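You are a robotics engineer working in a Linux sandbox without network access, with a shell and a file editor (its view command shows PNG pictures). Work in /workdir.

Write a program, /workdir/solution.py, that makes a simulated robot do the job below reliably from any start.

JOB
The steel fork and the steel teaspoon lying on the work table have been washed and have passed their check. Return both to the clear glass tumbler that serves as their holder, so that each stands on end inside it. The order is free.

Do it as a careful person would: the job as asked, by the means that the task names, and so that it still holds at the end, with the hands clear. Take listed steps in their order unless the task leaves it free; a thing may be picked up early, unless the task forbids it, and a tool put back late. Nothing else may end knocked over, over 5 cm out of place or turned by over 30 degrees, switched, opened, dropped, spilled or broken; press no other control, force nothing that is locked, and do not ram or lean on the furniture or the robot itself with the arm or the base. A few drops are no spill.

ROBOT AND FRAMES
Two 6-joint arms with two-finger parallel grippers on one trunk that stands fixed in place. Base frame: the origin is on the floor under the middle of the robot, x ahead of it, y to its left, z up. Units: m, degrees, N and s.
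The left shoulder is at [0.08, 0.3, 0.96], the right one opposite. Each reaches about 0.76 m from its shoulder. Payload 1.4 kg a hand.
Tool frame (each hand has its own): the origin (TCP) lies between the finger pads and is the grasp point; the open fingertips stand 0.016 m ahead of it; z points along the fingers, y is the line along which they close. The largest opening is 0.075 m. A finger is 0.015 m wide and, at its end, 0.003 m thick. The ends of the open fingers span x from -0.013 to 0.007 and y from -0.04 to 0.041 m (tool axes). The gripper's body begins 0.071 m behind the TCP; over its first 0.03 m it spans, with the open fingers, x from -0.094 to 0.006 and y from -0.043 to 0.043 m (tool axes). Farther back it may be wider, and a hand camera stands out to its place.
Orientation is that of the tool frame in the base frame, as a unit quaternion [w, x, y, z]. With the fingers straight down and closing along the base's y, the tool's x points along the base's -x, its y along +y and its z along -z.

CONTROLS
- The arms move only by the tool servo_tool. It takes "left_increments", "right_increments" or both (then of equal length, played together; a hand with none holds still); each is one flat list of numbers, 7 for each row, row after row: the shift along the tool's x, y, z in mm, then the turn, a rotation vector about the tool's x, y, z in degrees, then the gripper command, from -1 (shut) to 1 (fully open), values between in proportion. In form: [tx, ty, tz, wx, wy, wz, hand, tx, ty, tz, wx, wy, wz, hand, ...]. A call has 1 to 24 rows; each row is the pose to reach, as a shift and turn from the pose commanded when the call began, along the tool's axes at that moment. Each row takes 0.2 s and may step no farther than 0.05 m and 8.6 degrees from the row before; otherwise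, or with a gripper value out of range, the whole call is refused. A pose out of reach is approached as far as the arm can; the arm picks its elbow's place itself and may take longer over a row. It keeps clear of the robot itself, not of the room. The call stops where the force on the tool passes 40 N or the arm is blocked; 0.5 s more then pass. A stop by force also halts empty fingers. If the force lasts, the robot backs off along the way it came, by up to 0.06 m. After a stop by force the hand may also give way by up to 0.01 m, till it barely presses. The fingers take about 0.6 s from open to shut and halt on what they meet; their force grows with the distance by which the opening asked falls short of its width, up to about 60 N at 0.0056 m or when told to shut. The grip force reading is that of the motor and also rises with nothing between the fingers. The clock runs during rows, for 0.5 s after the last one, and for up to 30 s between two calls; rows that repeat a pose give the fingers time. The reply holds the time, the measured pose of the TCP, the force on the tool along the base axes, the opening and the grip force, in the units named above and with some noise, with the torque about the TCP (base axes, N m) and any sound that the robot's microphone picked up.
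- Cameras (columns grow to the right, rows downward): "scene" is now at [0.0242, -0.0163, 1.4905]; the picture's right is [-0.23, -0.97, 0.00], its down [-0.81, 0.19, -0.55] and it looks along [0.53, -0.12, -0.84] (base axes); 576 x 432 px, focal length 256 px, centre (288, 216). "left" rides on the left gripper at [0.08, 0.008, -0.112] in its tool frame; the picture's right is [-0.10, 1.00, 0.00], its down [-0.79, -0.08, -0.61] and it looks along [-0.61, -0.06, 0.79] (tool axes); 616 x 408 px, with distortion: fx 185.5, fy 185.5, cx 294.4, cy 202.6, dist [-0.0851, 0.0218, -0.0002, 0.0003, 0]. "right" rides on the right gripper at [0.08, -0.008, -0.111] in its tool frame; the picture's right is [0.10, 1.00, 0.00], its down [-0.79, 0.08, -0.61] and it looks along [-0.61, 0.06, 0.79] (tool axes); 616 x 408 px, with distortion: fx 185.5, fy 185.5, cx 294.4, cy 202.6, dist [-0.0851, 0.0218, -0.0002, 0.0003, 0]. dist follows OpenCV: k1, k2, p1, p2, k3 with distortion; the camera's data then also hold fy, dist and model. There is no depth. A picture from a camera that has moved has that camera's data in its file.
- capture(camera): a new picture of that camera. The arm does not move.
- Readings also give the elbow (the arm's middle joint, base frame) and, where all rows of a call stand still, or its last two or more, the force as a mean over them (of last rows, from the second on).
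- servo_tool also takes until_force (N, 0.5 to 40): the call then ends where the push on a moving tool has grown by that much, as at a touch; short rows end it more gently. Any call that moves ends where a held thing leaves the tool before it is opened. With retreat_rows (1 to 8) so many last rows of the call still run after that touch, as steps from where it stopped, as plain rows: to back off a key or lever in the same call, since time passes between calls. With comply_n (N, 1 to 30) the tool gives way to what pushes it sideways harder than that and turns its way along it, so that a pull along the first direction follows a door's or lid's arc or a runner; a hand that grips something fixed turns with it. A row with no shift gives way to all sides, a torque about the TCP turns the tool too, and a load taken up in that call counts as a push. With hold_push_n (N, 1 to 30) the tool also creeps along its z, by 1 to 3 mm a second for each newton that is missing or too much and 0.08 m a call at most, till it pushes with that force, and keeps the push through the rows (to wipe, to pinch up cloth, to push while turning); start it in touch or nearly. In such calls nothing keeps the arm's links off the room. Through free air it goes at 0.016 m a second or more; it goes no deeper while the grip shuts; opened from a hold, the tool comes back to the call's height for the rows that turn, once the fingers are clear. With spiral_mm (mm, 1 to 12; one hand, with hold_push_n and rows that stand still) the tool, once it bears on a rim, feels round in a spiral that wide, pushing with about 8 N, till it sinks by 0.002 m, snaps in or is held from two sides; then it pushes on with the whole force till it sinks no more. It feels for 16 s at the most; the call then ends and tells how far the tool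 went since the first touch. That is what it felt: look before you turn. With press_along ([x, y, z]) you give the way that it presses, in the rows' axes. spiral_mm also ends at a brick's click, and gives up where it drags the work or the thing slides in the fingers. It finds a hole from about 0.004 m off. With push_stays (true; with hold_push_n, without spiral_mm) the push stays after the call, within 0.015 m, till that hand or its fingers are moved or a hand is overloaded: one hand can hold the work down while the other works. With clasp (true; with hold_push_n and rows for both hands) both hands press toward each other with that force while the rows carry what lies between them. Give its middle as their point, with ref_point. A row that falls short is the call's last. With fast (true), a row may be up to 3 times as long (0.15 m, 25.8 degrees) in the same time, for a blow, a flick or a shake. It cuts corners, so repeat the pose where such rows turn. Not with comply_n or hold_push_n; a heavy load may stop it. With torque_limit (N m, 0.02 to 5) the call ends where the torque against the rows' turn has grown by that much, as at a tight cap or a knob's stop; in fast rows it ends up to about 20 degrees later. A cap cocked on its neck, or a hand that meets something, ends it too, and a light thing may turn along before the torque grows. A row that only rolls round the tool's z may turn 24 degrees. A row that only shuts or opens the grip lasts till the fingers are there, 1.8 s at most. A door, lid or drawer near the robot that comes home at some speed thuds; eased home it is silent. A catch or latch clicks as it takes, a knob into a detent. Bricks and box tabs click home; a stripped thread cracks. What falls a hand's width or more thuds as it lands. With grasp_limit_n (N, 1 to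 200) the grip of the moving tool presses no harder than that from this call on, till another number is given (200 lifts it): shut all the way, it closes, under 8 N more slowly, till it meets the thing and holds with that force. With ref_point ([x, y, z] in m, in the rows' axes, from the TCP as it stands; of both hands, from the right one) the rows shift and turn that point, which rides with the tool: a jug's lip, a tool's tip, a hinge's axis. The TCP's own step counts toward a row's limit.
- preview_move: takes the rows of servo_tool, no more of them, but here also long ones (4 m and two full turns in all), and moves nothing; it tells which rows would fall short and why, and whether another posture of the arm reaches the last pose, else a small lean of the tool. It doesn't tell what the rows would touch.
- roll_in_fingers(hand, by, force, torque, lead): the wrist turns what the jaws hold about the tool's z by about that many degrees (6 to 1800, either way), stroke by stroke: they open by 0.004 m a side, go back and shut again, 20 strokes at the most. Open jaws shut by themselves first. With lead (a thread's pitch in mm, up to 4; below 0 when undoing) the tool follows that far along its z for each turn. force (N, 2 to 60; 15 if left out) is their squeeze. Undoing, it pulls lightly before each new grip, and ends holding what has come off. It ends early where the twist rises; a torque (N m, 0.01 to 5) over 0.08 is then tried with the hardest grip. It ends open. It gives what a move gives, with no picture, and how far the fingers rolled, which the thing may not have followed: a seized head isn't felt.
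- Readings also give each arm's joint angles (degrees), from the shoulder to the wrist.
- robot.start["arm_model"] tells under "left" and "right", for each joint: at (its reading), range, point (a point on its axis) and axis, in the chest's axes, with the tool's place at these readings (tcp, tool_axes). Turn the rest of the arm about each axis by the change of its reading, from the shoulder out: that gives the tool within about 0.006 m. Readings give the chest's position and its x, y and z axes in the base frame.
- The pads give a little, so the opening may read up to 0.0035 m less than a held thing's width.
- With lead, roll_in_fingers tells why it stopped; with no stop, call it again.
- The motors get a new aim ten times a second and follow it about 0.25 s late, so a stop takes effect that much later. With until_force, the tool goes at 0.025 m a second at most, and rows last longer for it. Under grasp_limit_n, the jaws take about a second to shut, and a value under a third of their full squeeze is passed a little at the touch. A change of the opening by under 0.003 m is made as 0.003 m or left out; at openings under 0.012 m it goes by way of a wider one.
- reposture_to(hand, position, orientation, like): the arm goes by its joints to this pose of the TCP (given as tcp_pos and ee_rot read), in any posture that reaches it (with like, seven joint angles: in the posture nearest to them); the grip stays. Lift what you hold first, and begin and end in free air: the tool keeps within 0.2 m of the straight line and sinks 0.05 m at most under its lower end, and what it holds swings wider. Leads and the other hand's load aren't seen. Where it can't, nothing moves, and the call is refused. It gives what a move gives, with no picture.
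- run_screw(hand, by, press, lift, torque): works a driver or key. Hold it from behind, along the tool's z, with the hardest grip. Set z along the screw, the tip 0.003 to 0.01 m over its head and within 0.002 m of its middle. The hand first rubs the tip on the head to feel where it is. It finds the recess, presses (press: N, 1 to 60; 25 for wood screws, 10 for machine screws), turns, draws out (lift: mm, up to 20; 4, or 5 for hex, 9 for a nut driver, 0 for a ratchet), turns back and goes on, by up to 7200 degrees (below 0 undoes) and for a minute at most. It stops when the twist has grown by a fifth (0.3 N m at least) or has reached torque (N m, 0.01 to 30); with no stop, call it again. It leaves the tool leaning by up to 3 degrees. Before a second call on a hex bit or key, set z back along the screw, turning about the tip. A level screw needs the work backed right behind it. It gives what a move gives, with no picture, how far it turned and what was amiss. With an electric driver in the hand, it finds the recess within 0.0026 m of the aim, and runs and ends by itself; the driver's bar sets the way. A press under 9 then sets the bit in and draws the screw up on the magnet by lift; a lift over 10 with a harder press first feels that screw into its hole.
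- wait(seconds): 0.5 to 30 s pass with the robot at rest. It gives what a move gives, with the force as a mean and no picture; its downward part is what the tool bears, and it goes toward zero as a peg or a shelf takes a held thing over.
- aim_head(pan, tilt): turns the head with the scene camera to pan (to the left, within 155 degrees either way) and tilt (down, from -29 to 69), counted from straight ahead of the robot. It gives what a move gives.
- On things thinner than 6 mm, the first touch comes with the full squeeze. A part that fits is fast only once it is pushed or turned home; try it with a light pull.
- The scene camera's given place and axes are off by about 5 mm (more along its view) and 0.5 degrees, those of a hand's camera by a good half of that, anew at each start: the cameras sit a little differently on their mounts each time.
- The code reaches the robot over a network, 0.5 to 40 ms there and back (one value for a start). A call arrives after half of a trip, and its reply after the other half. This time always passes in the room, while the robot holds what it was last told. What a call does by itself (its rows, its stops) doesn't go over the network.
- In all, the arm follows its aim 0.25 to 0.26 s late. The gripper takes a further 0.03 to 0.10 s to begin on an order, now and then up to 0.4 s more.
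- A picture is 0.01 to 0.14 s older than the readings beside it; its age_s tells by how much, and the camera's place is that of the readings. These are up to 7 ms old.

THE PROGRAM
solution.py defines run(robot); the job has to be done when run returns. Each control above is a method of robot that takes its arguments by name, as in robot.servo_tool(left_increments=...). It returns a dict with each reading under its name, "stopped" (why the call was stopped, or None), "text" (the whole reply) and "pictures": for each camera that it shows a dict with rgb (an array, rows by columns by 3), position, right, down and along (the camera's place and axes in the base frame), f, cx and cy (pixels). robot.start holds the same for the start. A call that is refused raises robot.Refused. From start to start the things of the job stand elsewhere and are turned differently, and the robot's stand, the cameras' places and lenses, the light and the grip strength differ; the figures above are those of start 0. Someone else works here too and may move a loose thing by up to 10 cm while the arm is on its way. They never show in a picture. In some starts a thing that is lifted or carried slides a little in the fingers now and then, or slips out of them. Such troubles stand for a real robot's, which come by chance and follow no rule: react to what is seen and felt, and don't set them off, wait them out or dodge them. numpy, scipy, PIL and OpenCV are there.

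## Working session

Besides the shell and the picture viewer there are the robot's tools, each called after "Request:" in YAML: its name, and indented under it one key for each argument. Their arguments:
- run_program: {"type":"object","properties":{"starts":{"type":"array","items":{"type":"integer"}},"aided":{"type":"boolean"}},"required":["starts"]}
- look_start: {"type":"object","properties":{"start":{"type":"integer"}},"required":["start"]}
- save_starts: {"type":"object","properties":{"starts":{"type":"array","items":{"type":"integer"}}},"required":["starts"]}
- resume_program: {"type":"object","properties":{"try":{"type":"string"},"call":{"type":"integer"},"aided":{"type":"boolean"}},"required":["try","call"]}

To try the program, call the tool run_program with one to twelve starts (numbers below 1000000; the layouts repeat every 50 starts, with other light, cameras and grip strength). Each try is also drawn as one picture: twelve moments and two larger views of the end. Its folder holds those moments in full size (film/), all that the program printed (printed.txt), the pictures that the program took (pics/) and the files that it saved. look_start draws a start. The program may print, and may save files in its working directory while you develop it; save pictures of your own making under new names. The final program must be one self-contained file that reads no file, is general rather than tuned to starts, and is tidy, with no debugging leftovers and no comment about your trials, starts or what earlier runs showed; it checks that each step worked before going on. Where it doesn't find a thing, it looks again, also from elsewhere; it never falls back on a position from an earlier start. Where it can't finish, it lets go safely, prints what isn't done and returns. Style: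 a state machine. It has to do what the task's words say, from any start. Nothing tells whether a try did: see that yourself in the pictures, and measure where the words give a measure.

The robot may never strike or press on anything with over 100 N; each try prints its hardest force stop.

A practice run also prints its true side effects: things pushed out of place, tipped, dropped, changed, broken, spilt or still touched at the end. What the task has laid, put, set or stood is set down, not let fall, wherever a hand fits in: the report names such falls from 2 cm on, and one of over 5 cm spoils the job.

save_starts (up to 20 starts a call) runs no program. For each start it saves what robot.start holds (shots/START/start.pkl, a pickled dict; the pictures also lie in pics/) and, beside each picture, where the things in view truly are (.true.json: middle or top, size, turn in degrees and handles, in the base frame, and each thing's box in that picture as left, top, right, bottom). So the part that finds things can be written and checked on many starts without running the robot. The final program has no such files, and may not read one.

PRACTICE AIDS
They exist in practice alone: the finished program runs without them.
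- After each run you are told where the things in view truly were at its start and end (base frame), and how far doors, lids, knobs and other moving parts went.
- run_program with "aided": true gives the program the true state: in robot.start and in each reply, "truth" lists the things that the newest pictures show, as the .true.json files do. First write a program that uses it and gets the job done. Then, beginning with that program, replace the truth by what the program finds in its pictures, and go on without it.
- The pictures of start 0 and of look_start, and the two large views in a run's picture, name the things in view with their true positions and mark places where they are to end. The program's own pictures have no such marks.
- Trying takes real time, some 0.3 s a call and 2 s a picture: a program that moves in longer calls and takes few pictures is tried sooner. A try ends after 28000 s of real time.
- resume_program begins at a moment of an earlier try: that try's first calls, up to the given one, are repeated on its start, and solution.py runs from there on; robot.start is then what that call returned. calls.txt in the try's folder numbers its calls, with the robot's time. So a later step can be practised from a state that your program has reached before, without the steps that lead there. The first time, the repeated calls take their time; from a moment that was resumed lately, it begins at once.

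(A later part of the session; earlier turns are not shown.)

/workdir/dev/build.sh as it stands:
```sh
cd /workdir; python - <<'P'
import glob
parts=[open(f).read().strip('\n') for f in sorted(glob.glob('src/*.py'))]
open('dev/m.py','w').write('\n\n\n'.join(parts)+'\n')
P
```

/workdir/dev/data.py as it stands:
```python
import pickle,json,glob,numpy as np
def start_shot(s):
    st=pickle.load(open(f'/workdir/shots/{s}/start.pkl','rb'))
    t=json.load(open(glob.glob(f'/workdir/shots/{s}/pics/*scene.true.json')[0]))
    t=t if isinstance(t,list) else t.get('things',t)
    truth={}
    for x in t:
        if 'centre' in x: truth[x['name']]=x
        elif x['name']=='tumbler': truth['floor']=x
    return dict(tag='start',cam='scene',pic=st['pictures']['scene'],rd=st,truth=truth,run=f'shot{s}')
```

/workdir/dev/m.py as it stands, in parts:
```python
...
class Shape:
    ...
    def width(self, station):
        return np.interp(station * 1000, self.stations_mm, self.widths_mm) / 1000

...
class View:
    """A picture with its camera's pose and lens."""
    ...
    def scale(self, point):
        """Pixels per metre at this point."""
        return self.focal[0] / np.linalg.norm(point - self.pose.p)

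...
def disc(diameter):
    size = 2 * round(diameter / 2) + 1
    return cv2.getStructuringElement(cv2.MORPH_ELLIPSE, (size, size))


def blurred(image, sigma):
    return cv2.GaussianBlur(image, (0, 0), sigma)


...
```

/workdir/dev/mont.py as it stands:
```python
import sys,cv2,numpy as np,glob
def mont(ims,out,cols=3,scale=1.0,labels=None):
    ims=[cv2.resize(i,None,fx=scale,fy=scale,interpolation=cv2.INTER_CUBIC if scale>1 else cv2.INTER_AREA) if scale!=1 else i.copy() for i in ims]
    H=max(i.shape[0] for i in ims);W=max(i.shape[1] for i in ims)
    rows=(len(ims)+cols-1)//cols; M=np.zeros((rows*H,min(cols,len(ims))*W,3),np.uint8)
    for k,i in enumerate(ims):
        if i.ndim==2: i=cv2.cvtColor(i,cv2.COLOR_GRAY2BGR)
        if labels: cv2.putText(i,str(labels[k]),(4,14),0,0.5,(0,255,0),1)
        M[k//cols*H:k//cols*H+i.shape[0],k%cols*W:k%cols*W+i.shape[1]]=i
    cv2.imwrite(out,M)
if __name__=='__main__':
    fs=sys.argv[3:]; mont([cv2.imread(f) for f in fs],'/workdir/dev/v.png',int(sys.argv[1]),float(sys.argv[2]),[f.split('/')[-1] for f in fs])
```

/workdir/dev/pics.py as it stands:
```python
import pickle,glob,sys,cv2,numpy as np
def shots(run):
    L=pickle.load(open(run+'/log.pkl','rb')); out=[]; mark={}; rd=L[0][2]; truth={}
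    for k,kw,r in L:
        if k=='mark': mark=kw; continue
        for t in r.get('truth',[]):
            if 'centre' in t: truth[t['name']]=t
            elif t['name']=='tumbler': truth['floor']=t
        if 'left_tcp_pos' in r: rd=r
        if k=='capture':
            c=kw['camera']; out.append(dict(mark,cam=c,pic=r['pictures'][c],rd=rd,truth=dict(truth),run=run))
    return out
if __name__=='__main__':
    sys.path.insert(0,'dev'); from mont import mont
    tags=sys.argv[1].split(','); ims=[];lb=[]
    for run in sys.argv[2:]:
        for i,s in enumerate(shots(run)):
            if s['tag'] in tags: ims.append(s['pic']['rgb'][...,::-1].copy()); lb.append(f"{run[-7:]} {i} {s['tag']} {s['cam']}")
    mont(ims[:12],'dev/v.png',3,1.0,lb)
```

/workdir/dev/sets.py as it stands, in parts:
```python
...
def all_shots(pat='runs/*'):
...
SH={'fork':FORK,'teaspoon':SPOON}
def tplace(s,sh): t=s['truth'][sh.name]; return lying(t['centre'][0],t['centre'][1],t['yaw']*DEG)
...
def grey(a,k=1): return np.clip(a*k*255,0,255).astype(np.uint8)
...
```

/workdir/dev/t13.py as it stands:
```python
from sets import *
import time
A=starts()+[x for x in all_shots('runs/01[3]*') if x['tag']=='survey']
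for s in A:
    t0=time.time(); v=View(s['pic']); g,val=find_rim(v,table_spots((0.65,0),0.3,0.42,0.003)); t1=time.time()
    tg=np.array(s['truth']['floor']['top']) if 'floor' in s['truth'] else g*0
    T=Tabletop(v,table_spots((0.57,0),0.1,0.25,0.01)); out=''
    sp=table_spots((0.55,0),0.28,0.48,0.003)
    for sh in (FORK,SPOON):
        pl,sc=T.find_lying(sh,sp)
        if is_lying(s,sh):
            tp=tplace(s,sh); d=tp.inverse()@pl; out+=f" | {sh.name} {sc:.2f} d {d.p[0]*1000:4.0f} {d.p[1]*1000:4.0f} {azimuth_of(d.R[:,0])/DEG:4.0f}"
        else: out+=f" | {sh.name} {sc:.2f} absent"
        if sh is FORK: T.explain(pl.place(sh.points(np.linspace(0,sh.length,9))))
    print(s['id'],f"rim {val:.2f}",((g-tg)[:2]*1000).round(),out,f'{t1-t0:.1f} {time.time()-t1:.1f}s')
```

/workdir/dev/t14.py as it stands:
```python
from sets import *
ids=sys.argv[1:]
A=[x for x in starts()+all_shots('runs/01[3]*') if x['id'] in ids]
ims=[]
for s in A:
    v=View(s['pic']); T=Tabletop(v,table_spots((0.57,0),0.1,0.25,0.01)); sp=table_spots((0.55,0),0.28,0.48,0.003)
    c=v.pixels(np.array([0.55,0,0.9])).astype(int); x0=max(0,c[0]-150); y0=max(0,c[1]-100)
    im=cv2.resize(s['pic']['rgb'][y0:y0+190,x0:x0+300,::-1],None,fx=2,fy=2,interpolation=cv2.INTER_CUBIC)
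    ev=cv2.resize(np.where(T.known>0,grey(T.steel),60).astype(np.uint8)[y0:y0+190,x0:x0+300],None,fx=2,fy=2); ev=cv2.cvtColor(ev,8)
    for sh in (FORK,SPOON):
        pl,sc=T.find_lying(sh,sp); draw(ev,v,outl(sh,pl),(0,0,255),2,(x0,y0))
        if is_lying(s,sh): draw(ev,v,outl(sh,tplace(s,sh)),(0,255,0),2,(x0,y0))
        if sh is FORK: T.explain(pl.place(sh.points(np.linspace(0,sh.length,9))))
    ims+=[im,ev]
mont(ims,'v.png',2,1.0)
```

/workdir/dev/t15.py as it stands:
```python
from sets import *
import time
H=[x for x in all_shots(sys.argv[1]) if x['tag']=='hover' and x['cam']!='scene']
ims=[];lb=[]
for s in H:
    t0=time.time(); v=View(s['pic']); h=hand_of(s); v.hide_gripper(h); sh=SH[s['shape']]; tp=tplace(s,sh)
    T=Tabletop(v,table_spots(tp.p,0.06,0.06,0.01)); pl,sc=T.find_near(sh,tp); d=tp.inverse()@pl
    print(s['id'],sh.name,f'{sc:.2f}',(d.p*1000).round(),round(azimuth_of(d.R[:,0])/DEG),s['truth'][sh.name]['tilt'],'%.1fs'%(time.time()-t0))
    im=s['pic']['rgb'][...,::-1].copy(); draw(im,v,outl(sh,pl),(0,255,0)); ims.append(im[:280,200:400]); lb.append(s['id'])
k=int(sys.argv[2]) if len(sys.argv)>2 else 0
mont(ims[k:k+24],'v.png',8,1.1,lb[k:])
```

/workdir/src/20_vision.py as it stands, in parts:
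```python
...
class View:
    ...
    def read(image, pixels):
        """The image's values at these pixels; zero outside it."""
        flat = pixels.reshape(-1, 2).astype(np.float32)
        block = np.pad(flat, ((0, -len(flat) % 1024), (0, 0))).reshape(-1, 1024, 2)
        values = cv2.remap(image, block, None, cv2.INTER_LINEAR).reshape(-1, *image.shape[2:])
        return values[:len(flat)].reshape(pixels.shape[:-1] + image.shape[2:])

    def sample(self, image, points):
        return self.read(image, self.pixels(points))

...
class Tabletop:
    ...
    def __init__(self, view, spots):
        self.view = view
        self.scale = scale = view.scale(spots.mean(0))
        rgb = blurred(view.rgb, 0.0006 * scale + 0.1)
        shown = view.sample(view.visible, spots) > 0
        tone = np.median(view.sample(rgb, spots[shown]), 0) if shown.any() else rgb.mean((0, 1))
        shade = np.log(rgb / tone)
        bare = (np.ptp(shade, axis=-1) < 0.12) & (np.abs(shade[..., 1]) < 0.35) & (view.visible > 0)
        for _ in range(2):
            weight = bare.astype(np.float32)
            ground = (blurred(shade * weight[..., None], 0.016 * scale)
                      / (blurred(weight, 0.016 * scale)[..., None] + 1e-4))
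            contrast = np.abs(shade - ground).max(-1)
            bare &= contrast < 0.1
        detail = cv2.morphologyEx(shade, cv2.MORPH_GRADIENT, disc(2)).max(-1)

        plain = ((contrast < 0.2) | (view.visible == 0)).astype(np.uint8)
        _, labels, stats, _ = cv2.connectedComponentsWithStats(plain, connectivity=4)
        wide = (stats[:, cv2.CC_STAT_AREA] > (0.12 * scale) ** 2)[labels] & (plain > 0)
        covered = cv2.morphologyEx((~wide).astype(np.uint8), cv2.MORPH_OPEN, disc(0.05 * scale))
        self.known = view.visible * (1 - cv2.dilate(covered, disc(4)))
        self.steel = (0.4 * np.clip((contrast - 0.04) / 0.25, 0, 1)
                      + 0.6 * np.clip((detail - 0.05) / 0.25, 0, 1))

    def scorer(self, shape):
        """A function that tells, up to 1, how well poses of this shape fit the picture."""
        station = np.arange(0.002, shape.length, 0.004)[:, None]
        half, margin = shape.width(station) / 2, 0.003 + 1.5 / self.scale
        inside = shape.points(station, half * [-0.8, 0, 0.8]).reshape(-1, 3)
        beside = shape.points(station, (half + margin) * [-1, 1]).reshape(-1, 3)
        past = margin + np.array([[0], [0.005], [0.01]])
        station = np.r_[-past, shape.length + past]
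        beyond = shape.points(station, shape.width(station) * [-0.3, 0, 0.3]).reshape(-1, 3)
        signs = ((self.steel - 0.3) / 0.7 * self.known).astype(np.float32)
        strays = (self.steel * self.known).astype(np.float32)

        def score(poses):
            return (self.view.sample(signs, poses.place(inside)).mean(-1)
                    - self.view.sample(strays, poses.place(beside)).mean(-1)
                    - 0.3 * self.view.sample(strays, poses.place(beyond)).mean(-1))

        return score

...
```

View /workdir/dev/v.png

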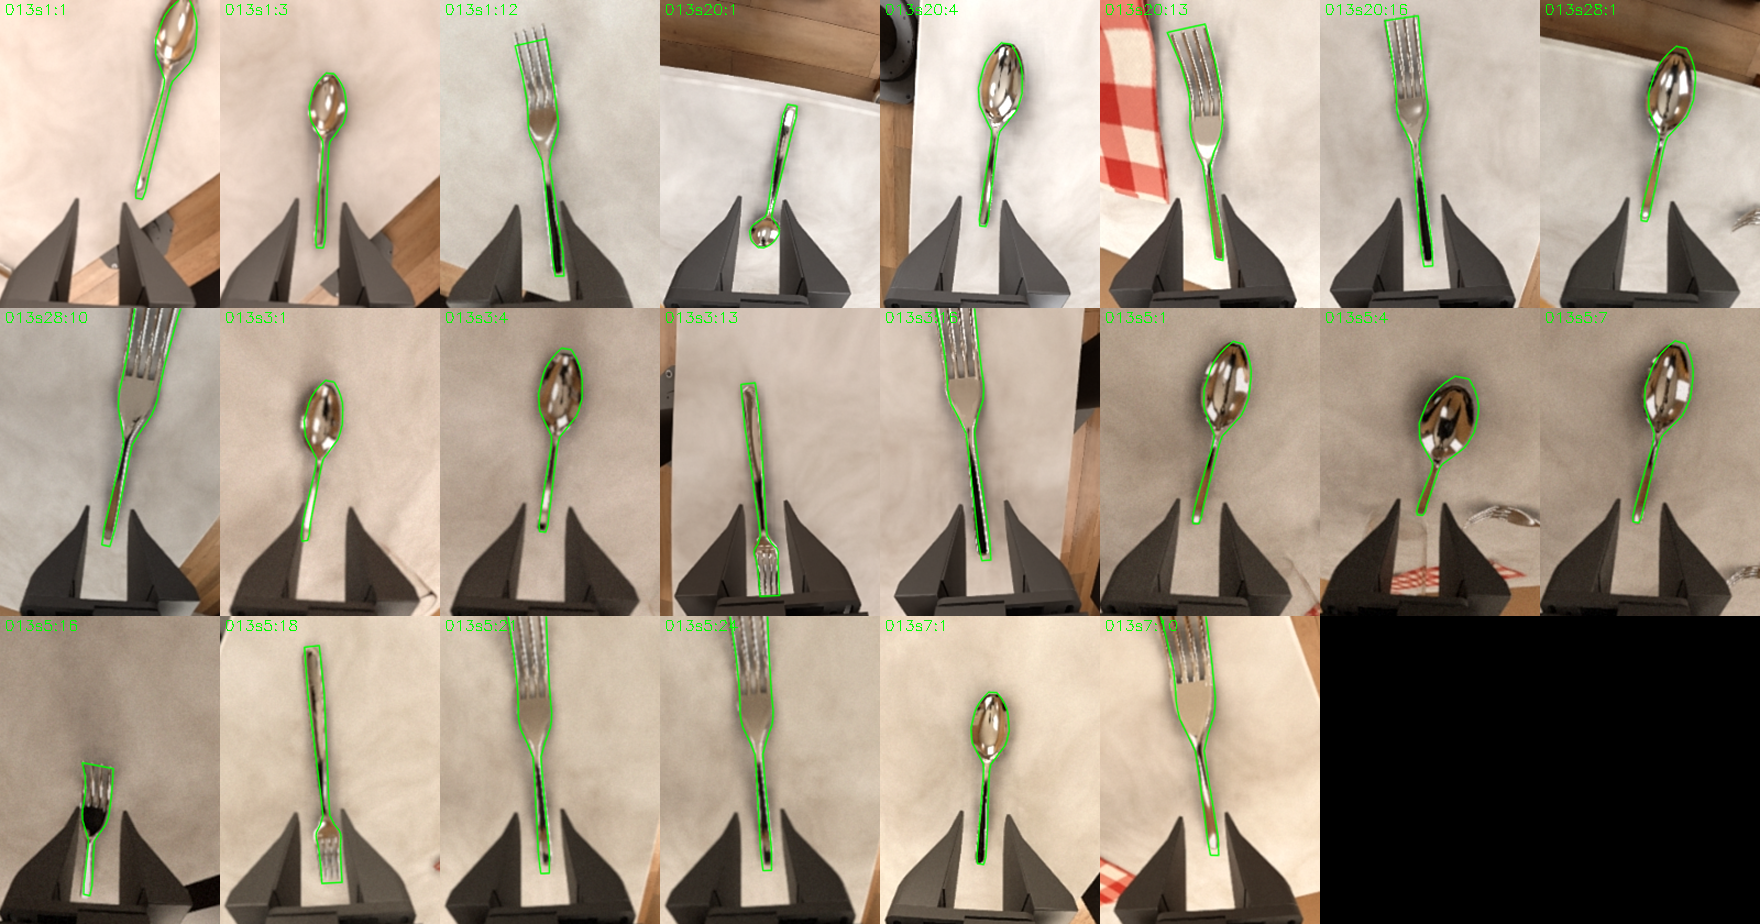

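```bash
cd /workdir && python - <<'E'
s=open('src/20_vision.py').read()
s=s.replace('''        self.steel = (0.4 * np.clip((contrast - 0.04) / 0.25, 0, 1)
                      + 0.6 * np.clip((detail - 0.05) / 0.25, 0, 1))
''','''        self.steel = np.tanh(np.maximum(detail - 0.04, 0) / 0.2 + np.maximum(contrast - 0.25, 0) / 0.4)
''')
s=s.replace("half, margin = shape.width(station) / 2, 0.003 + 1.5 / self.scale","half, margin = shape.width(station) / 2, 0.001 + 2.5 / self.scale")
s=s.replace("half * [-0.8, 0, 0.8]","half * [-0.95, -0.3, 0.3, 0.95]")
s=s.replace("past = margin + np.array([[0], [0.005], [0.01]])","past = margin * np.array([[1], [1.5], [2.5]])")
open('src/20_vision.py','w').write(s)
E
sh dev/build.sh; cd dev; python t15.py 'runs/013*'; sed -i 's/find_lying/find_anywhere/' t13.py t14.py; python t13.py | awk '{print}' | cut -c1-110 | tail -75
```

```text
013s1:1 teaspoon 0.08 [50. -6.  1.] 176 13 0.2s
013s1:3 teaspoon 0.43 [ 5. -0.  5.] 1 13 0.2s
013s1:12 fork 0.61 [-14.  -1.  -2.] 1 0 0.3s
013s20:1 teaspoon 0.55 [1. 7. 7.] -2 0 0.2s
013s20:4 teaspoon 0.63 [ 2. -2.  1.] -1 13 0.2s
013s20:13 fork 0.65 [-5.  8.  1.] -1 0 0.3s
013s20:16 fork 0.50 [-5.  4. -5.] 0 0 0.3s
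013s28:1 teaspoon 0.56 [ 1. -6. -2.] -3 0 0.2s
013s28:10 fork 0.49 [-0. -9. -7.] -4 0 0.3s
013s3:1 teaspoon 0.39 [ 1. -2.  1.] 0 0 0.2s
013s3:4 teaspoon 0.58 [ 0. -2.  0.] -1 0 0.2s
013s3:13 fork 0.50 [ 9. -6.  7.] 0 0 0.3s
013s3:16 fork 0.53 [ 5.  3. -2.] -1 0 0.3s
013s5:1 teaspoon 0.63 [ 2. -2.  2.] -3 0 0.2s
013s5:4 teaspoon 0.57 [ 9. -2. 10.] -3 0 0.2s
013s5:7 teaspoon 0.60 [ 1. -2.  0.] -4 5 0.2s
013s5:16 fork 0.56 [-4.  6. -2.] -4 0 0.2s
013s5:18 fork 0.43 [-8. -3. -5.] 0 0 0.3s
013s5:21 fork 0.44 [-2. -1. -7.] -1 0 0.2s
013s5:24 fork 0.45 [-0. -1. -4.] -1 0 0.2s
013s7:1 teaspoon 0.68 [-4.  3.  6.] 0 0 0.2s
013s7:10 fork 0.40 [-2.  3. -1.] 1 0 0.3s
shot0 rim 0.87 [17.  5.]  | fork 0.80 d  -14    4   -1 | teaspoon 0.54 d  -30  306 -116 0.2 0.5s
shot1 rim 0.81 [-23.   5.]  | fork 0.72 d  -12    7   -0 | teaspoon 0.73 d  -10   -4   -1 0.2 0.4s
shot2 rim 0.96 [ 7. -0.]  | fork 0.65 d   -0    4    0 | teaspoon 0.68 d    0   -3    2 0.2 0.5s
shot3 rim 0.87 [12. -1.]  | fork 0.75 d    1    8   -1 | teaspoon 0.51 d  393  -57   76 0.2 0.4s
shot4 rim 0.90 [-5. -3.]  | fork 0.75 d   -3   -6    1 | teaspoon 0.83 d    5   -3    1 0.2 0.4s
shot5 rim 0.91 [13.  3.]  | fork 0.84 d    2   11   -0 | teaspoon 0.85 d  -11   -1   -1 0.2 0.4s
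shot6 rim 0.75 [4. 1.]  | fork 0.65 d   -8    2   -1 | teaspoon 0.71 d    4   -3   -0 0.2 0.5s
shot7 rim 0.80 [10. -7.]  | fork 0.72 d    1    9   -1 | teaspoon 0.80 d   10    2   -0 0.2 0.4s
shot8 rim 0.71 [11.  7.]  | fork 0.84 d    7   -1   -0 | teaspoon 0.77 d    1    7   -1 0.2 0.4s
shot9 rim 0.83 [-8. -2.]  | fork 0.72 d   -5    8    1 | teaspoon 0.86 d    5    7    0 0.2 0.4s
shot10 rim 0.90 [-5. -7.]  | fork 0.84 d   -7   -1   -1 | teaspoon 0.78 d   -3    3   -1 0.2 0.5s
shot11 rim 0.92 [-1.  3.]  | fork 0.74 d   -7    4   -0 | teaspoon 0.87 d    8    0   -0 0.2 0.4s
shot12 rim 0.81 [-5.  9.]  | fork 0.76 d    1   -7   -0 | teaspoon 0.81 d    8   -4    0 0.2 0.4s
shot13 rim 0.74 [-7. -2.]  | fork 0.72 d    0    0   -0 | teaspoon 0.78 d   -2   -0   -0 0.2 0.5s
shot14 rim 0.74 [-18.  -2.]  | fork 0.65 d   -9    6   -0 | teaspoon 0.89 d   10  -11    0 0.2 0.4s
shot15 rim 0.71 [-12.   6.]  | fork 0.76 d   -2   -6   -1 | teaspoon 0.69 d   -4    9    1 0.2 0.4s
shot16 rim 0.75 [-3. -0.]  | fork 0.81 d    1    3    1 | teaspoon 0.82 d    1    2    1 0.2 0.4s
shot17 rim 0.84 [-13.  -8.]  | fork 0.81 d  -11    1   -1 | teaspoon 0.82 d   -8    4   -1 0.2 0.5s
shot18 rim 0.76 [-9. -3.]  | fork 0.76 d   -9   -1    1 | teaspoon 0.86 d   -6   -4   -1 0.2 0.4s
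shot19 rim 0.98 [-7. -4.]  | fork 0.83 d   -4    8    1 | teaspoon 0.82 d    8    2   -0 0.2 0.4s
shot20 rim 0.79 [5. 0.]  | fork 0.52 d  348 -235   76 | teaspoon 0.47 d  151  382  -88 0.2 0.5s
shot21 rim 0.96 [-4. -2.]  | fork 0.82 d   -1    3    0 | teaspoon 0.82 d    2   -1   -0 0.2 0.5s
shot22 rim 0.86 [-6. -3.]  | fork 0.79 d   -7    4    0 | teaspoon 0.59 d -178  -85   16 0.2 0.4s
shot23 rim 0.95 [0. 2.]  | fork 0.69 d    0   -3    0 | teaspoon 0.81 d    1   -0   -0 0.2 0.4s
shot24 rim 0.87 [4. 2.]  | fork 0.72 d   -5   -5   -0 | teaspoon 0.74 d    1    0   -0 0.2 0.4s
shot25 rim 0.84 [-6. -4.]  | fork 0.76 d   -2    4   -0 | teaspoon 0.78 d    1   -2   -1 0.2 0.5s
shot26 rim 0.90 [-0. -1.]  | fork 0.76 d   -5    1   -1 | teaspoon 0.82 d    4   -4   -0 0.2 0.4s
shot27 rim 0.75 [5. 9.]  | fork 0.86 d   -8   -5   -1 | teaspoon 0.87 d    4  -11    0 0.2 0.4s
shot28 rim 0.81 [-3.  1.]  | fork 0.83 d   -3   -2   -1 | teaspoon 0.58 d   -3   -1   -0 0.2 0.4s
shot29 rim 0.75 [-15.  -2.]  | fork 0.67 d    8   -4    0 | teaspoon 0.82 d    9   -3   -1 0.2 0.5s
shot30 rim 0.81 [-4.  5.]  | fork 0.75 d   -6    2   -1 | teaspoon 0.86 d    5   -3   -0 0.2 0.4s
shot31 rim 0.73 [-7.  6.]  | fork 0.80 d   -6   -0   -1 | teaspoon 0.91 d   -2   -6   -1 0.2 0.4s
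shot32 rim 0.84 [ 0. -4.]  | fork 0.63 d    5   -1   -0 | teaspoon 0.86 d    3    2    0 0.2 0.4s
shot33 rim 0.77 [1. 7.]  | fork 0.77 d   -8   -3   -1 | teaspoon 0.60 d   -2   -6    0 0.2 0.5s
shot34 rim 0.67 [ 1. -4.]  | fork 0.80 d   -4   -3   -1 | teaspoon 0.86 d    2    1   -1 0.2 0.4s
shot35 rim 0.78 [-10.   1.]  | fork 0.86 d   -4    1    0 | teaspoon 0.84 d   -7   -4   -1 0.2 0.4s
shot36 rim 0.58 [-6.  5.]  | fork 0.75 d   -1    5    0 | teaspoon 0.79 d   -5    1    0 0.2 0.4s
shot37 rim 0.89 [-4. -5.]  | fork 0.70 d    3    3   -0 | teaspoon 0.85 d    3   -2   -0 0.2 0.5s
shot38 rim 0.91 [-9. -4.]  | fork 0.74 d    1    4    0 | teaspoon 0.80 d    2   -1   -0 0.2 0.4s
shot39 rim 0.87 [-2. -5.]  | fork 0.80 d    2   -6   -0 | teaspoon 0.69 d   -0    2    1 0.2 0.4s
shot40 rim 0.83 [-5. -1.]  | fork 0.82 d   -2   -3    1 | teaspoon 0.81 d   -1   -3   -0 0.2 0.4s
shot41 rim 0.77 [-7.  5.]  | fork 0.60 d    3    8    1 | teaspoon 0.83 d   -2    4    1 0.2 0.5s
shot42 rim 0.58 [20.  5.]  | fork 0.74 d   -3  -18    0 | teaspoon 0.79 d   16    7    0 0.2 0.4s
shot43 rim 0.82 [0. 6.]  | fork 0.77 d    3    2    2 | teaspoon 0.59 d  226  -31  160 0.2 0.4s
shot44 rim 0.70 [ 4. -7.]  | fork 0.60 d  -11   -0   -0 | teaspoon 0.66 d   -2   -8    0 0.2 0.4s
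shot45 rim 0.87 [ 9. -7.]  | fork 0.79 d   -3   -8    1 | teaspoon 0.86 d   -3    9   -1 0.2 0.5s
shot46 rim 0.86 [2. 3.]  | fork 0.46 d   -1   -2    2 | teaspoon 0.85 d   -5   -1    0 0.2 0.4s
shot47 rim 0.87 [12.  0.]  | fork 0.76 d   -7    4    0 | teaspoon 0.87 d   -9    5    0 0.2 0.4s
shot48 rim 0.81 [ 2. -4.]  | fork 0.79 d   -4    3    0 | teaspoon 0.79 d   -0   -6   -0 0.2 0.4s
shot49 rim 0.96 [17.  3.]  | fork 0.46 d -236 -438  -59 | teaspoon 0.40 d -390  537  -24 0.2 0.5s
013s1:0 rim 0.80 [-23.   5.]  | fork 0.74 d  -12    7    0 | teaspoon 0.74 d   -9   -5   -0 0.2 0.4s
013s1:2 rim 0.83 [-23.   5.]  | fork 0.74 d  -12    7   -0 | teaspoon 0.74 d  -11   -5    1 0.2 0.4s
013s1:11 rim 0.74 [-23.   5.]  | fork 0.75 d  -12    7   -0 | teaspoon 0.34 absent 0.2 0.4s
013s20:0 rim 0.78 [4. 0.]  | fork 0.68 d   -3   -0   -2 | teaspoon 0.79 d    3   -1    1 0.2 0.4s
013s20:3 rim 0.81 [4. 0.]  | fork 0.69 d   -3   -0   -1 | teaspoon 0.79 d   -1   -4    3 0.2 0.4s
013s20:12 rim 0.82 [3. 1.]  | fork 0.69 d   -3   -0   -1 | teaspoon 0.52 absent 0.2 0.4s
013s20:15 rim 0.85 [4. 1.]  | fork 0.81 d   -1    0   -0 | teaspoon 0.51 absent 0.2 0.5s
013s28:0 rim 0.86 [-2. -0.]  | fork 0.82 d   -2   -2   -1 | teaspoon 0.89 d    2    1    1 0.2 0.4s
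013s28:9 rim 0.81 [-2.  3.]  | fork 0.82 d   -2   -2   -1 | teaspoon 0.38 absent 0.2 0.4s
013s3:0 rim 0.84 [13. -1.]  | fork 0.75 d    1    8   -1 | teaspoon 0.79 d   -4  -11   -0 0.2 0.4s
013s3:3 rim 0.86 [13. -1.]  | fork 0.75 d    1    8   -1 | teaspoon 0.78 d   -4   -8    0 0.2 0.5s
013s3:12 rim 0.77 [14. -1.]  | fork 0.75 d    1    8   -1 | teaspoon 0.53 absent 0.2 0.4s
013s3:15 rim 0.78 [13. -1.]  | fork 0.71 d   -2    8   -1 | teaspoon 0.54 absent 0.2 0.5s
013s5:0 rim 0.90 [12.  6.]  | fork 0.79 d    2   13    1 | teaspoon 0.82 d  -13   -3    0 0.2 0.5s
013s5:3 rim 0.91 [12.  7.]  | fork 0.78 d   -0   12   -1 | teaspoon 0.79 d  -13    3   -0 0.2 0.4s
013s5:6 rim 0.91 [12.  7.]  | fork 0.79 d    2   12    0 | teaspoon 0.85 d  -11   -1   -0 0.2 0.4s
013s5:15 rim 0.87 [12.  7.]  | fork 0.79 d    2   12    1 | teaspoon 0.47 absent 0.2 0.4s
013s5:17 rim 0.88 [12.  7.]  | fork 0.79 d    0   11   -1 | teaspoon 0.46 absent 0.2 0.5s
013s5:20 rim 0.88 [12.  7.]  | fork 0.82 d  -10    9   -1 | teaspoon 0.45 absent 0.2 0.4s
013s5:23 rim 0.88 [12.  7.]  | fork 0.80 d   -7   10   -1 | teaspoon 0.47 absent 0.2 0.4s
013s7:0 rim 0.80 [10. -9.]  | fork 0.75 d    1    9   -1 | teaspoon 0.84 d   10    3    1 0.2 0.4s
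013s7:9 rim 0.79 [10. -9.]  | fork 0.76 d    1    9   -1 | teaspoon 0.47 absent 0.2 0.5s
```

View /workdir/dev/v.png

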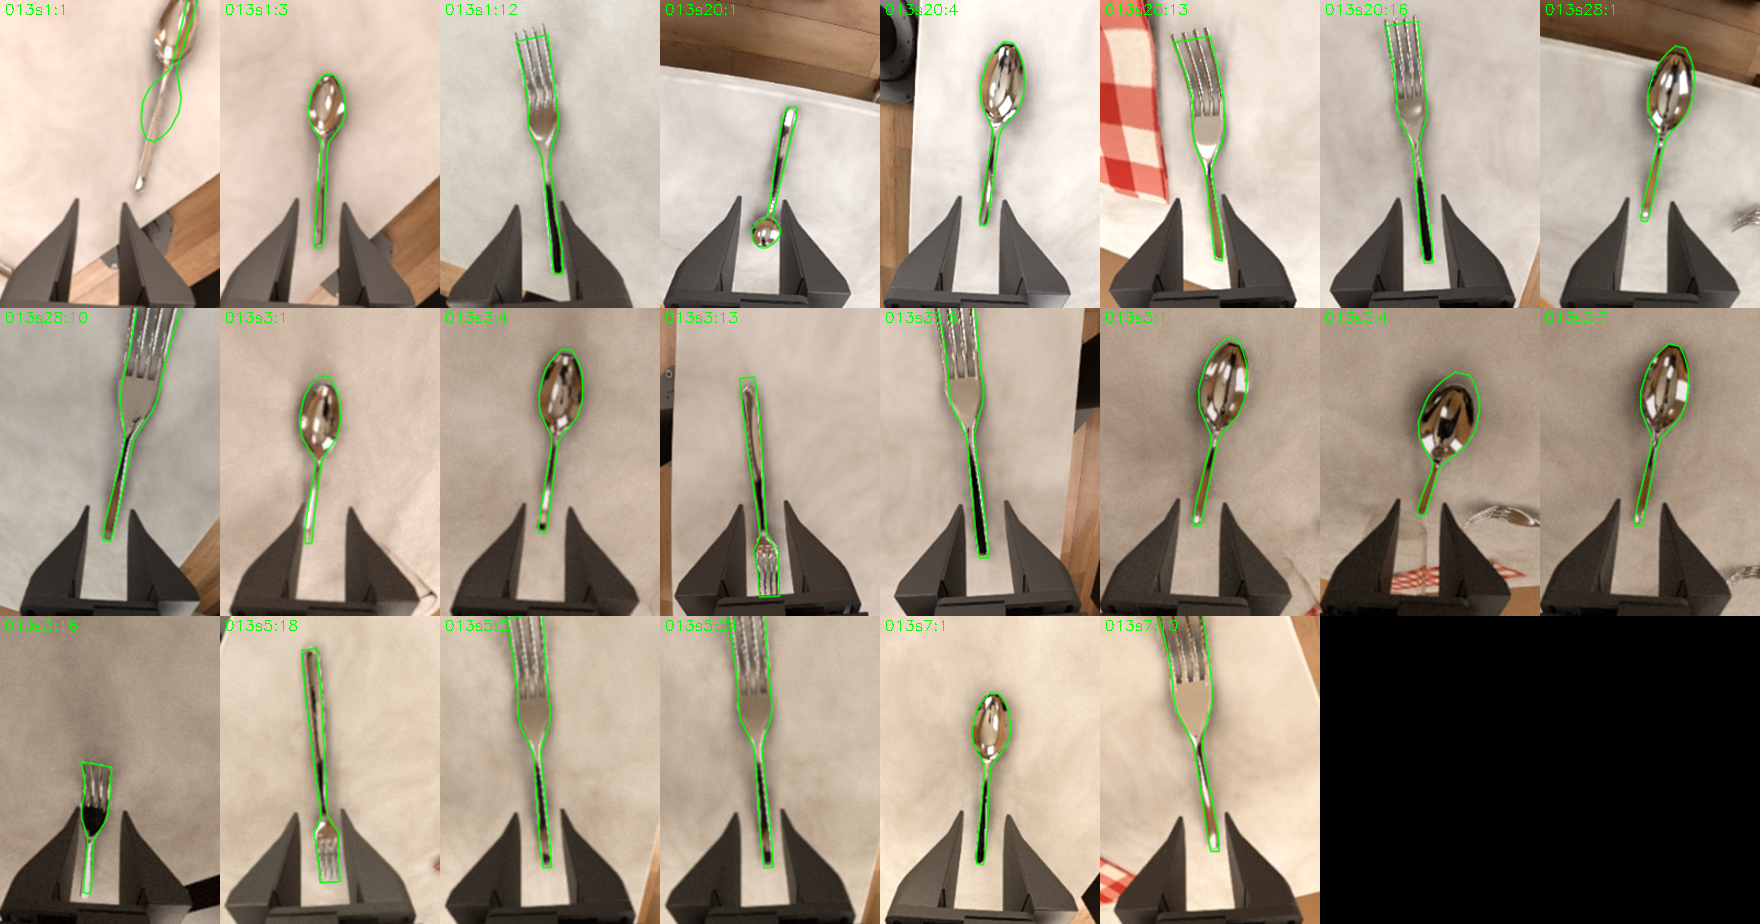

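```bash
cd /workdir/dev && cat > t16.py <<'E'
from sets import *
A={x['id']:x for x in all_shots('runs/01[3]*')}
ims=[]
for i in ['013s1:1','013s1:3','013s3:1','013s7:10','013s28:10']:
    s=A[i]; v=View(s['pic']); sc=v.scale(tplace(s,SH[s['shape']]).p)
    L=np.log(v.rgb); g=L.mean(-1)
    a=cv2.morphologyEx(blurred(L,0.0006*sc+.1),cv2.MORPH_GRADIENT,disc(2)).max(-1)
    b=blurred(np.abs(blurred(L,0.8)-blurred(L,1.8)).max(-1),1.0)
    c=blurred(np.abs(blurred(g,0.8)-blurred(g,1.8)),1.0)
    Ls=blurred(L,0.8); d=np.maximum(cv2.morphologyEx(Ls,cv2.MORPH_TOPHAT,disc(0.012*sc)),cv2.morphologyEx(Ls,cv2.MORPH_BLACKHAT,disc(0.006*sc))).max(-1)
    row=[s['pic']['rgb'][:260,200:420,::-1].copy()]
    for m in (a,b,c,d):
        n=np.median(m[20:160,220:400]); print(i,round(sc),'%.4f'%n,end='; '); row.append(grey(np.tanh(np.maximum(m-1.5*n,0)/(4*n)))[:260,200:420])
    print(); ims+=row
mont(ims,'v.png',5,1.2)
E
python t16.py
```

```text
013s1:1 982 0.0081; 013s1:1 982 0.0022; 013s1:1 982 0.0016; 013s1:1 982 0.0054; 
013s1:3 1008 0.0089; 013s1:3 1008 0.0023; 013s1:3 1008 0.0017; 013s1:3 1008 0.0053; 
013s3:1 1063 0.0152; 013s3:1 1063 0.0051; 013s3:1 1063 0.0034; 013s3:1 1063 0.0132; 
013s7:10 1128 0.0123; 013s7:10 1128 0.0036; 013s7:10 1128 0.0025; 013s7:10 1128 0.0095; 
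013s28:10 1100 0.0135; 013s28:10 1100 0.0042; 013s28:10 1100 0.0029; 013s28:10 1100 0.0118; 
```

View /workdir/dev/v.png

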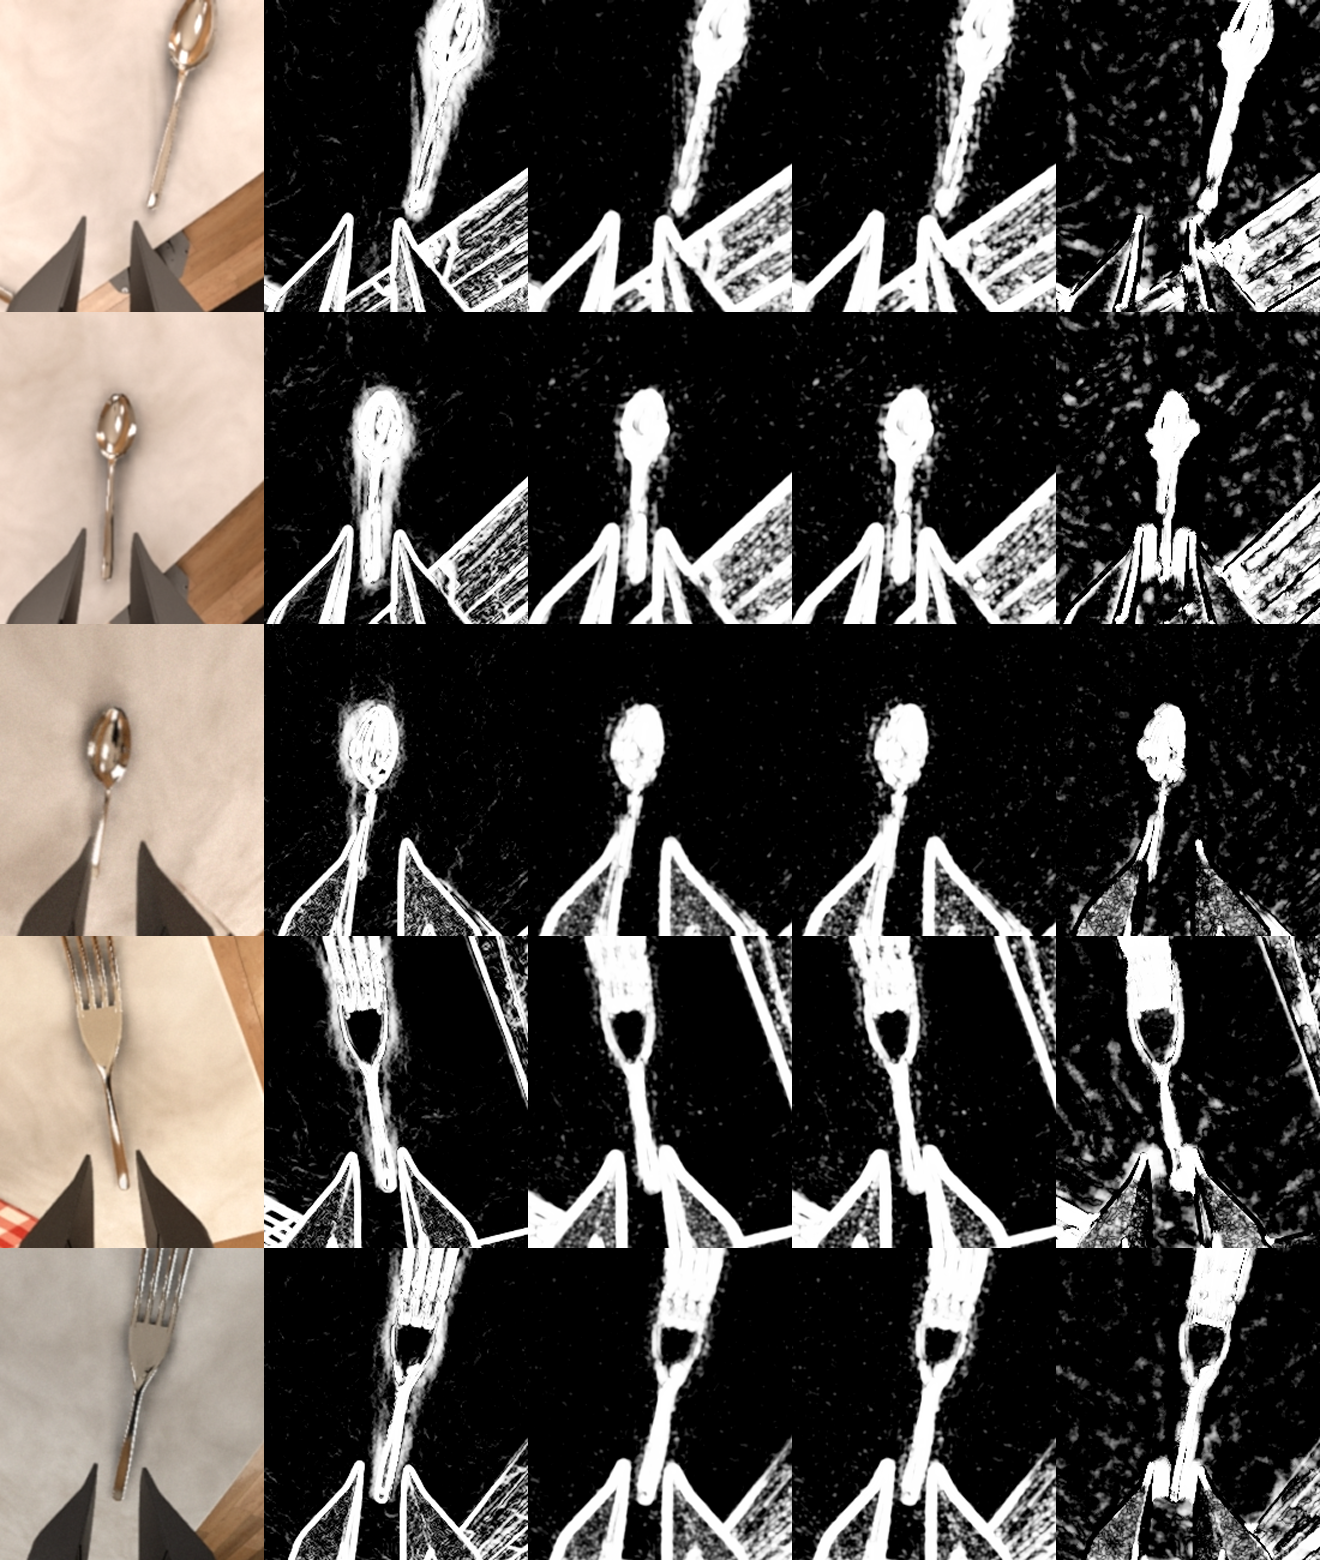

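```bash
cd /workdir && python - <<'E'
s=open('src/20_vision.py').read()
s=s.replace('''        detail = cv2.morphologyEx(shade, cv2.MORPH_GRADIENT, disc(2)).max(-1)
''','''        light = np.log(view.rgb)
        detail = blurred(np.abs(blurred(light, 0.7) - blurred(light, 1.4)).max(-1), 0.8) + 0.001
        grain = np.median(view.sample(detail, spots))
''')
s=s.replace('''        self.steel = np.tanh(np.maximum(detail - 0.04, 0) / 0.2 + np.maximum(contrast - 0.25, 0) / 0.4)
''','''        self.steel = np.clip(np.log(detail / (1.6 * grain)) / 1.8, 0, 1)
''')
s=s.replace('''        shown = view.sample(view.visible, spots) > 0
        tone = np.median(view.sample(rgb, spots[shown]), 0) if shown.any() else rgb.mean((0, 1))
        shade = np.log(rgb / tone)
''','''        spots = spots[view.sample(view.visible, spots) > 0]
        shade = np.log(rgb / np.median(view.sample(rgb, spots), 0))
''')
s=s.replace("margin = shape.width(station) / 2, 0.001 + 2.5 / self.scale","margin = shape.width(station) / 2, 0.001 + 3 / self.scale")
open('src/20_vision.py','w').write(s)
E
sh dev/build.sh; cd dev; python t15.py 'runs/013*';  python t13.py | cut -c1-110 | awk '{printf "%s ",$0; if(NR%2==0)print ""}' | sed 's/teaspoon/sp/g; s/rim [^|]*|//g; s/ 0\.[0-9] 0\.[0-9]s//g'
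```

```text
013s1:1 teaspoon 0.63 [5. 0. 8.] 2 13 0.2s
013s1:3 teaspoon 0.73 [6. 0. 8.] 1 13 0.2s
013s1:12 fork 0.79 [-13.  -1.   4.] 1 0 0.3s
013s20:1 teaspoon 0.68 [-3.  6. 13.] -2 0 0.2s
013s20:4 teaspoon 0.75 [ 2. -2.  7.] 0 13 0.2s
013s20:13 fork 0.80 [-3.  7.  5.] -1 0 0.3s
013s20:16 fork 0.76 [-5.  3.  1.] 0 0 0.3s
013s28:1 teaspoon 0.65 [ 0. -6.  0.] -2 0 0.2s
013s28:10 fork 0.68 [ 2. -9. -2.] -3 0 0.3s
013s3:1 teaspoon 0.64 [-1. -4. -2.] 0 0 0.2s
013s3:4 teaspoon 0.75 [-1. -2.  0.] -1 0 0.2s
013s3:13 fork 0.69 [ 2. -5. 12.] 0 0 0.3s
013s3:16 fork 0.65 [ 7.  3. 10.] 0 0 0.3s
013s5:1 teaspoon 0.62 [ 1. -2.  3.] -4 0 0.2s
013s5:4 teaspoon 0.48 [ 9. -2. 11.] -3 0 0.2s
013s5:7 teaspoon 0.67 [ 1. -1.  1.] -5 5 0.2s
013s5:16 fork 0.58 [-7.  6. -5.] -3 0 0.2s
013s5:18 fork 0.69 [-11.  -2.  -2.] -1 0 0.2s
013s5:21 fork 0.62 [ 0. -2. -1.] -1 0 0.2s
013s5:24 fork 0.61 [ 2. -2.  4.] -1 0 0.3s
013s7:1 teaspoon 0.82 [-5.  3. 11.] 0 0 0.2s
013s7:10 fork 0.61 [-2.  2.  4.] 2 0 0.3s
shot0  fork 0.69 d  -17    6   -1 | sp 0.43 d  -20  296   70 shot1  fork 0.71 d  -16    7   -0 | sp 0.88 d   -7   -5    1 
shot2  fork 0.50 d   -1    3    1 | sp 0.63 d   -2   -3    1 shot3  fork 0.75 d    1    9   -1 | sp 0.61 d  391  -49 -105 
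shot4  fork 0.65 d   -1   -5    1 | sp 0.73 d    6   -2    0 shot5  fork 0.75 d    4   12   -0 | sp 0.77 d  -11   -2   -1 
shot6  fork 0.71 d  -11    2   -1 | sp 0.69 d    3   -4   -1 shot7  fork 0.56 d   -2   10   -4 | sp 0.55 d    0    7 -166 
shot8  fork 0.73 d    6   -1   -0 | sp 0.64 d    1    7   -1 shot9  fork 0.68 d   -4    7    2 | sp 0.89 d    3    5    0 
shot10  fork 0.83 d   -8   -2   -1 | sp 0.67 d   -2    3   -2 shot11  fork 0.86 d   -7    4    0 | sp 0.92 d    6    0    1 
shot12  fork 0.69 d   -1   -7   -1 | sp 0.62 d    7   -5    0 shot13  fork 0.74 d   -4    0   -0 | sp 0.59 d -336  -69  -85 
shot14  fork 0.70 d  -14    6   -0 | sp 0.86 d   11  -10   -1 shot15  fork 0.66 d   -3   -5   -0 | sp 0.45 d  243  521 -113 
shot16  fork 0.62 d   -2    3    3 | sp 0.70 d   -1    1    1 shot17  fork 0.86 d  -11    1   -1 | sp 0.68 d   -9    5    1 
shot18  fork 0.67 d  -16   -0   -1 | sp 0.82 d   -4   -5   -2 shot19  fork 0.87 d   -6    7    0 | sp 0.69 d    8    3   -1 
shot20  fork 0.55 d  349 -236   75 | sp 0.39 d  170  388 -116 shot21  fork 0.76 d   -2    3    1 | sp 0.76 d    2   -1    1 
shot22  fork 0.75 d   -6    4    0 | sp 0.47 d -176  -72 -159 shot23  fork 0.54 d  359   -1 -129 | sp 0.56 d  287 -371   45 
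shot24  fork 0.64 d   -4   -5   -1 | sp 0.58 d    1   -0   -2 shot25  fork 0.62 d   -1    3    1 | sp 0.91 d    2   -2   -1 
shot26  fork 0.78 d   -6    2   -0 | sp 0.84 d    6   -4    0 shot27  fork 0.74 d   -9   -5    1 | sp 0.75 d    3  -11    0 
shot28  fork 0.73 d   -5   -2   -2 | sp 0.44 d   -3   -1    0 shot29  fork 0.58 d    7   -3   -1 | sp 0.71 d    7   -2   -0 
shot30  fork 0.63 d   -1    5    1 | sp 0.59 d    4   -4    1 shot31  fork 0.59 d   -9   -1   -2 | sp 0.59 d   -3   -5    1 
shot32  fork 0.51 d  224 -105  -77 | sp 0.57 d  120 -167   49 shot33  fork 0.54 d   -9   -5   -0 | sp 0.51 d   99  143 -134 
shot34  fork 0.51 d   -6   -1    2 | sp 0.80 d   -0    2   -1 shot35  fork 0.83 d   -6    1    0 | sp 0.86 d   -5   -2    1 
shot36  fork 0.72 d   -4    5    0 | sp 0.86 d   -3    1   -0 shot37  fork 0.63 d    3    2   -1 | sp 0.51 d  199  245   28 
shot38  fork 0.77 d    1    5    0 | sp 0.82 d    4   -1   -1 shot39  fork 0.73 d    0   -6   -0 | sp 0.80 d   -1    2    1 
shot40  fork 0.71 d    0   -2    1 | sp 0.50 d  465 -118  -19 shot41  fork 0.51 d   -1    8    4 | sp 0.67 d   -5    4    0 
shot42  fork 0.67 d   -1  -17    2 | sp 0.82 d   17    6    0 shot43  fork 0.67 d   -2    2    1 | sp 0.44 d  210  -37  -13 
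shot44  fork 0.47 d  -12    1    4 | sp 0.56 d   -1   -9   -2 shot45  fork 0.70 d   -7   -9    1 | sp 0.87 d   -4    9   -1 
shot46  fork 0.40 d -284  240   59 | sp 0.48 d -100 -338  -56 shot47  fork 0.63 d   -8    4   -1 | sp 0.61 d   -9    5    1 
shot48  fork 0.76 d   -3    2    1 | sp 0.76 d    2   -6   -2 shot49  fork 0.48 d -230 -448  -58 | sp 0.44 d -179  565 -124 
013s1:0  fork 0.73 d  -16    7    0 | sp 0.88 d  -10   -5    0 013s1:2  fork 0.74 d  -17    7   -0 | sp 0.86 d  -10   -5    1 
013s1:11  fork 0.75 d  -16    7   -0 | sp 0.32 absent 013s20:0  fork 0.56 d  348 -238   74 | sp 0.41 d  168  388 -118 
013s20:3  fork 0.47 d   -3   -1   -5 | sp 0.62 d   -0   -4    1 013s20:12  fork 0.36 d  409   98   82 | sp 0.43 absent 
013s20:15  fork 0.62 d   -2   -0   -1 | sp 0.48 absent 013s28:0  fork 0.71 d   -2   -1   -1 | sp 0.75 d    1    0    0 
013s28:9  fork 0.70 d   -2   -1   -1 | sp 0.34 absent 013s3:0  fork 0.76 d    1    8   -1 | sp 0.54 d   -2  -14    1 
013s3:3  fork 0.77 d    1    8   -1 | sp 0.78 d   -5   -8    0 013s3:12  fork 0.76 d    1    8   -1 | sp 0.49 absent 
013s3:15  fork 0.75 d   -2    8   -1 | sp 0.48 absent 013s5:0  fork 0.69 d    2   13    1 | sp 0.80 d  -11   -4   -0 
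013s5:3  fork 0.65 d   -1   13    0 | sp 0.77 d  -11    4   -1 013s5:6  fork 0.71 d    2   13    0 | sp 0.81 d  -11   -0   -2 
013s5:15  fork 0.70 d    2   13    0 | sp 0.49 absent 013s5:17  fork 0.75 d   -1   12   -1 | sp 0.50 absent 
013s5:20  fork 0.81 d   -9   11   -1 | sp 0.50 absent 013s5:23  fork 0.78 d   -8   11   -2 | sp 0.48 absent 
013s7:0  fork 0.57 d    3   12 -176 | sp 0.58 d    1    7 -167 013s7:9  fork 0.57 d    2   11   -4 | sp 0.56 absent 
```

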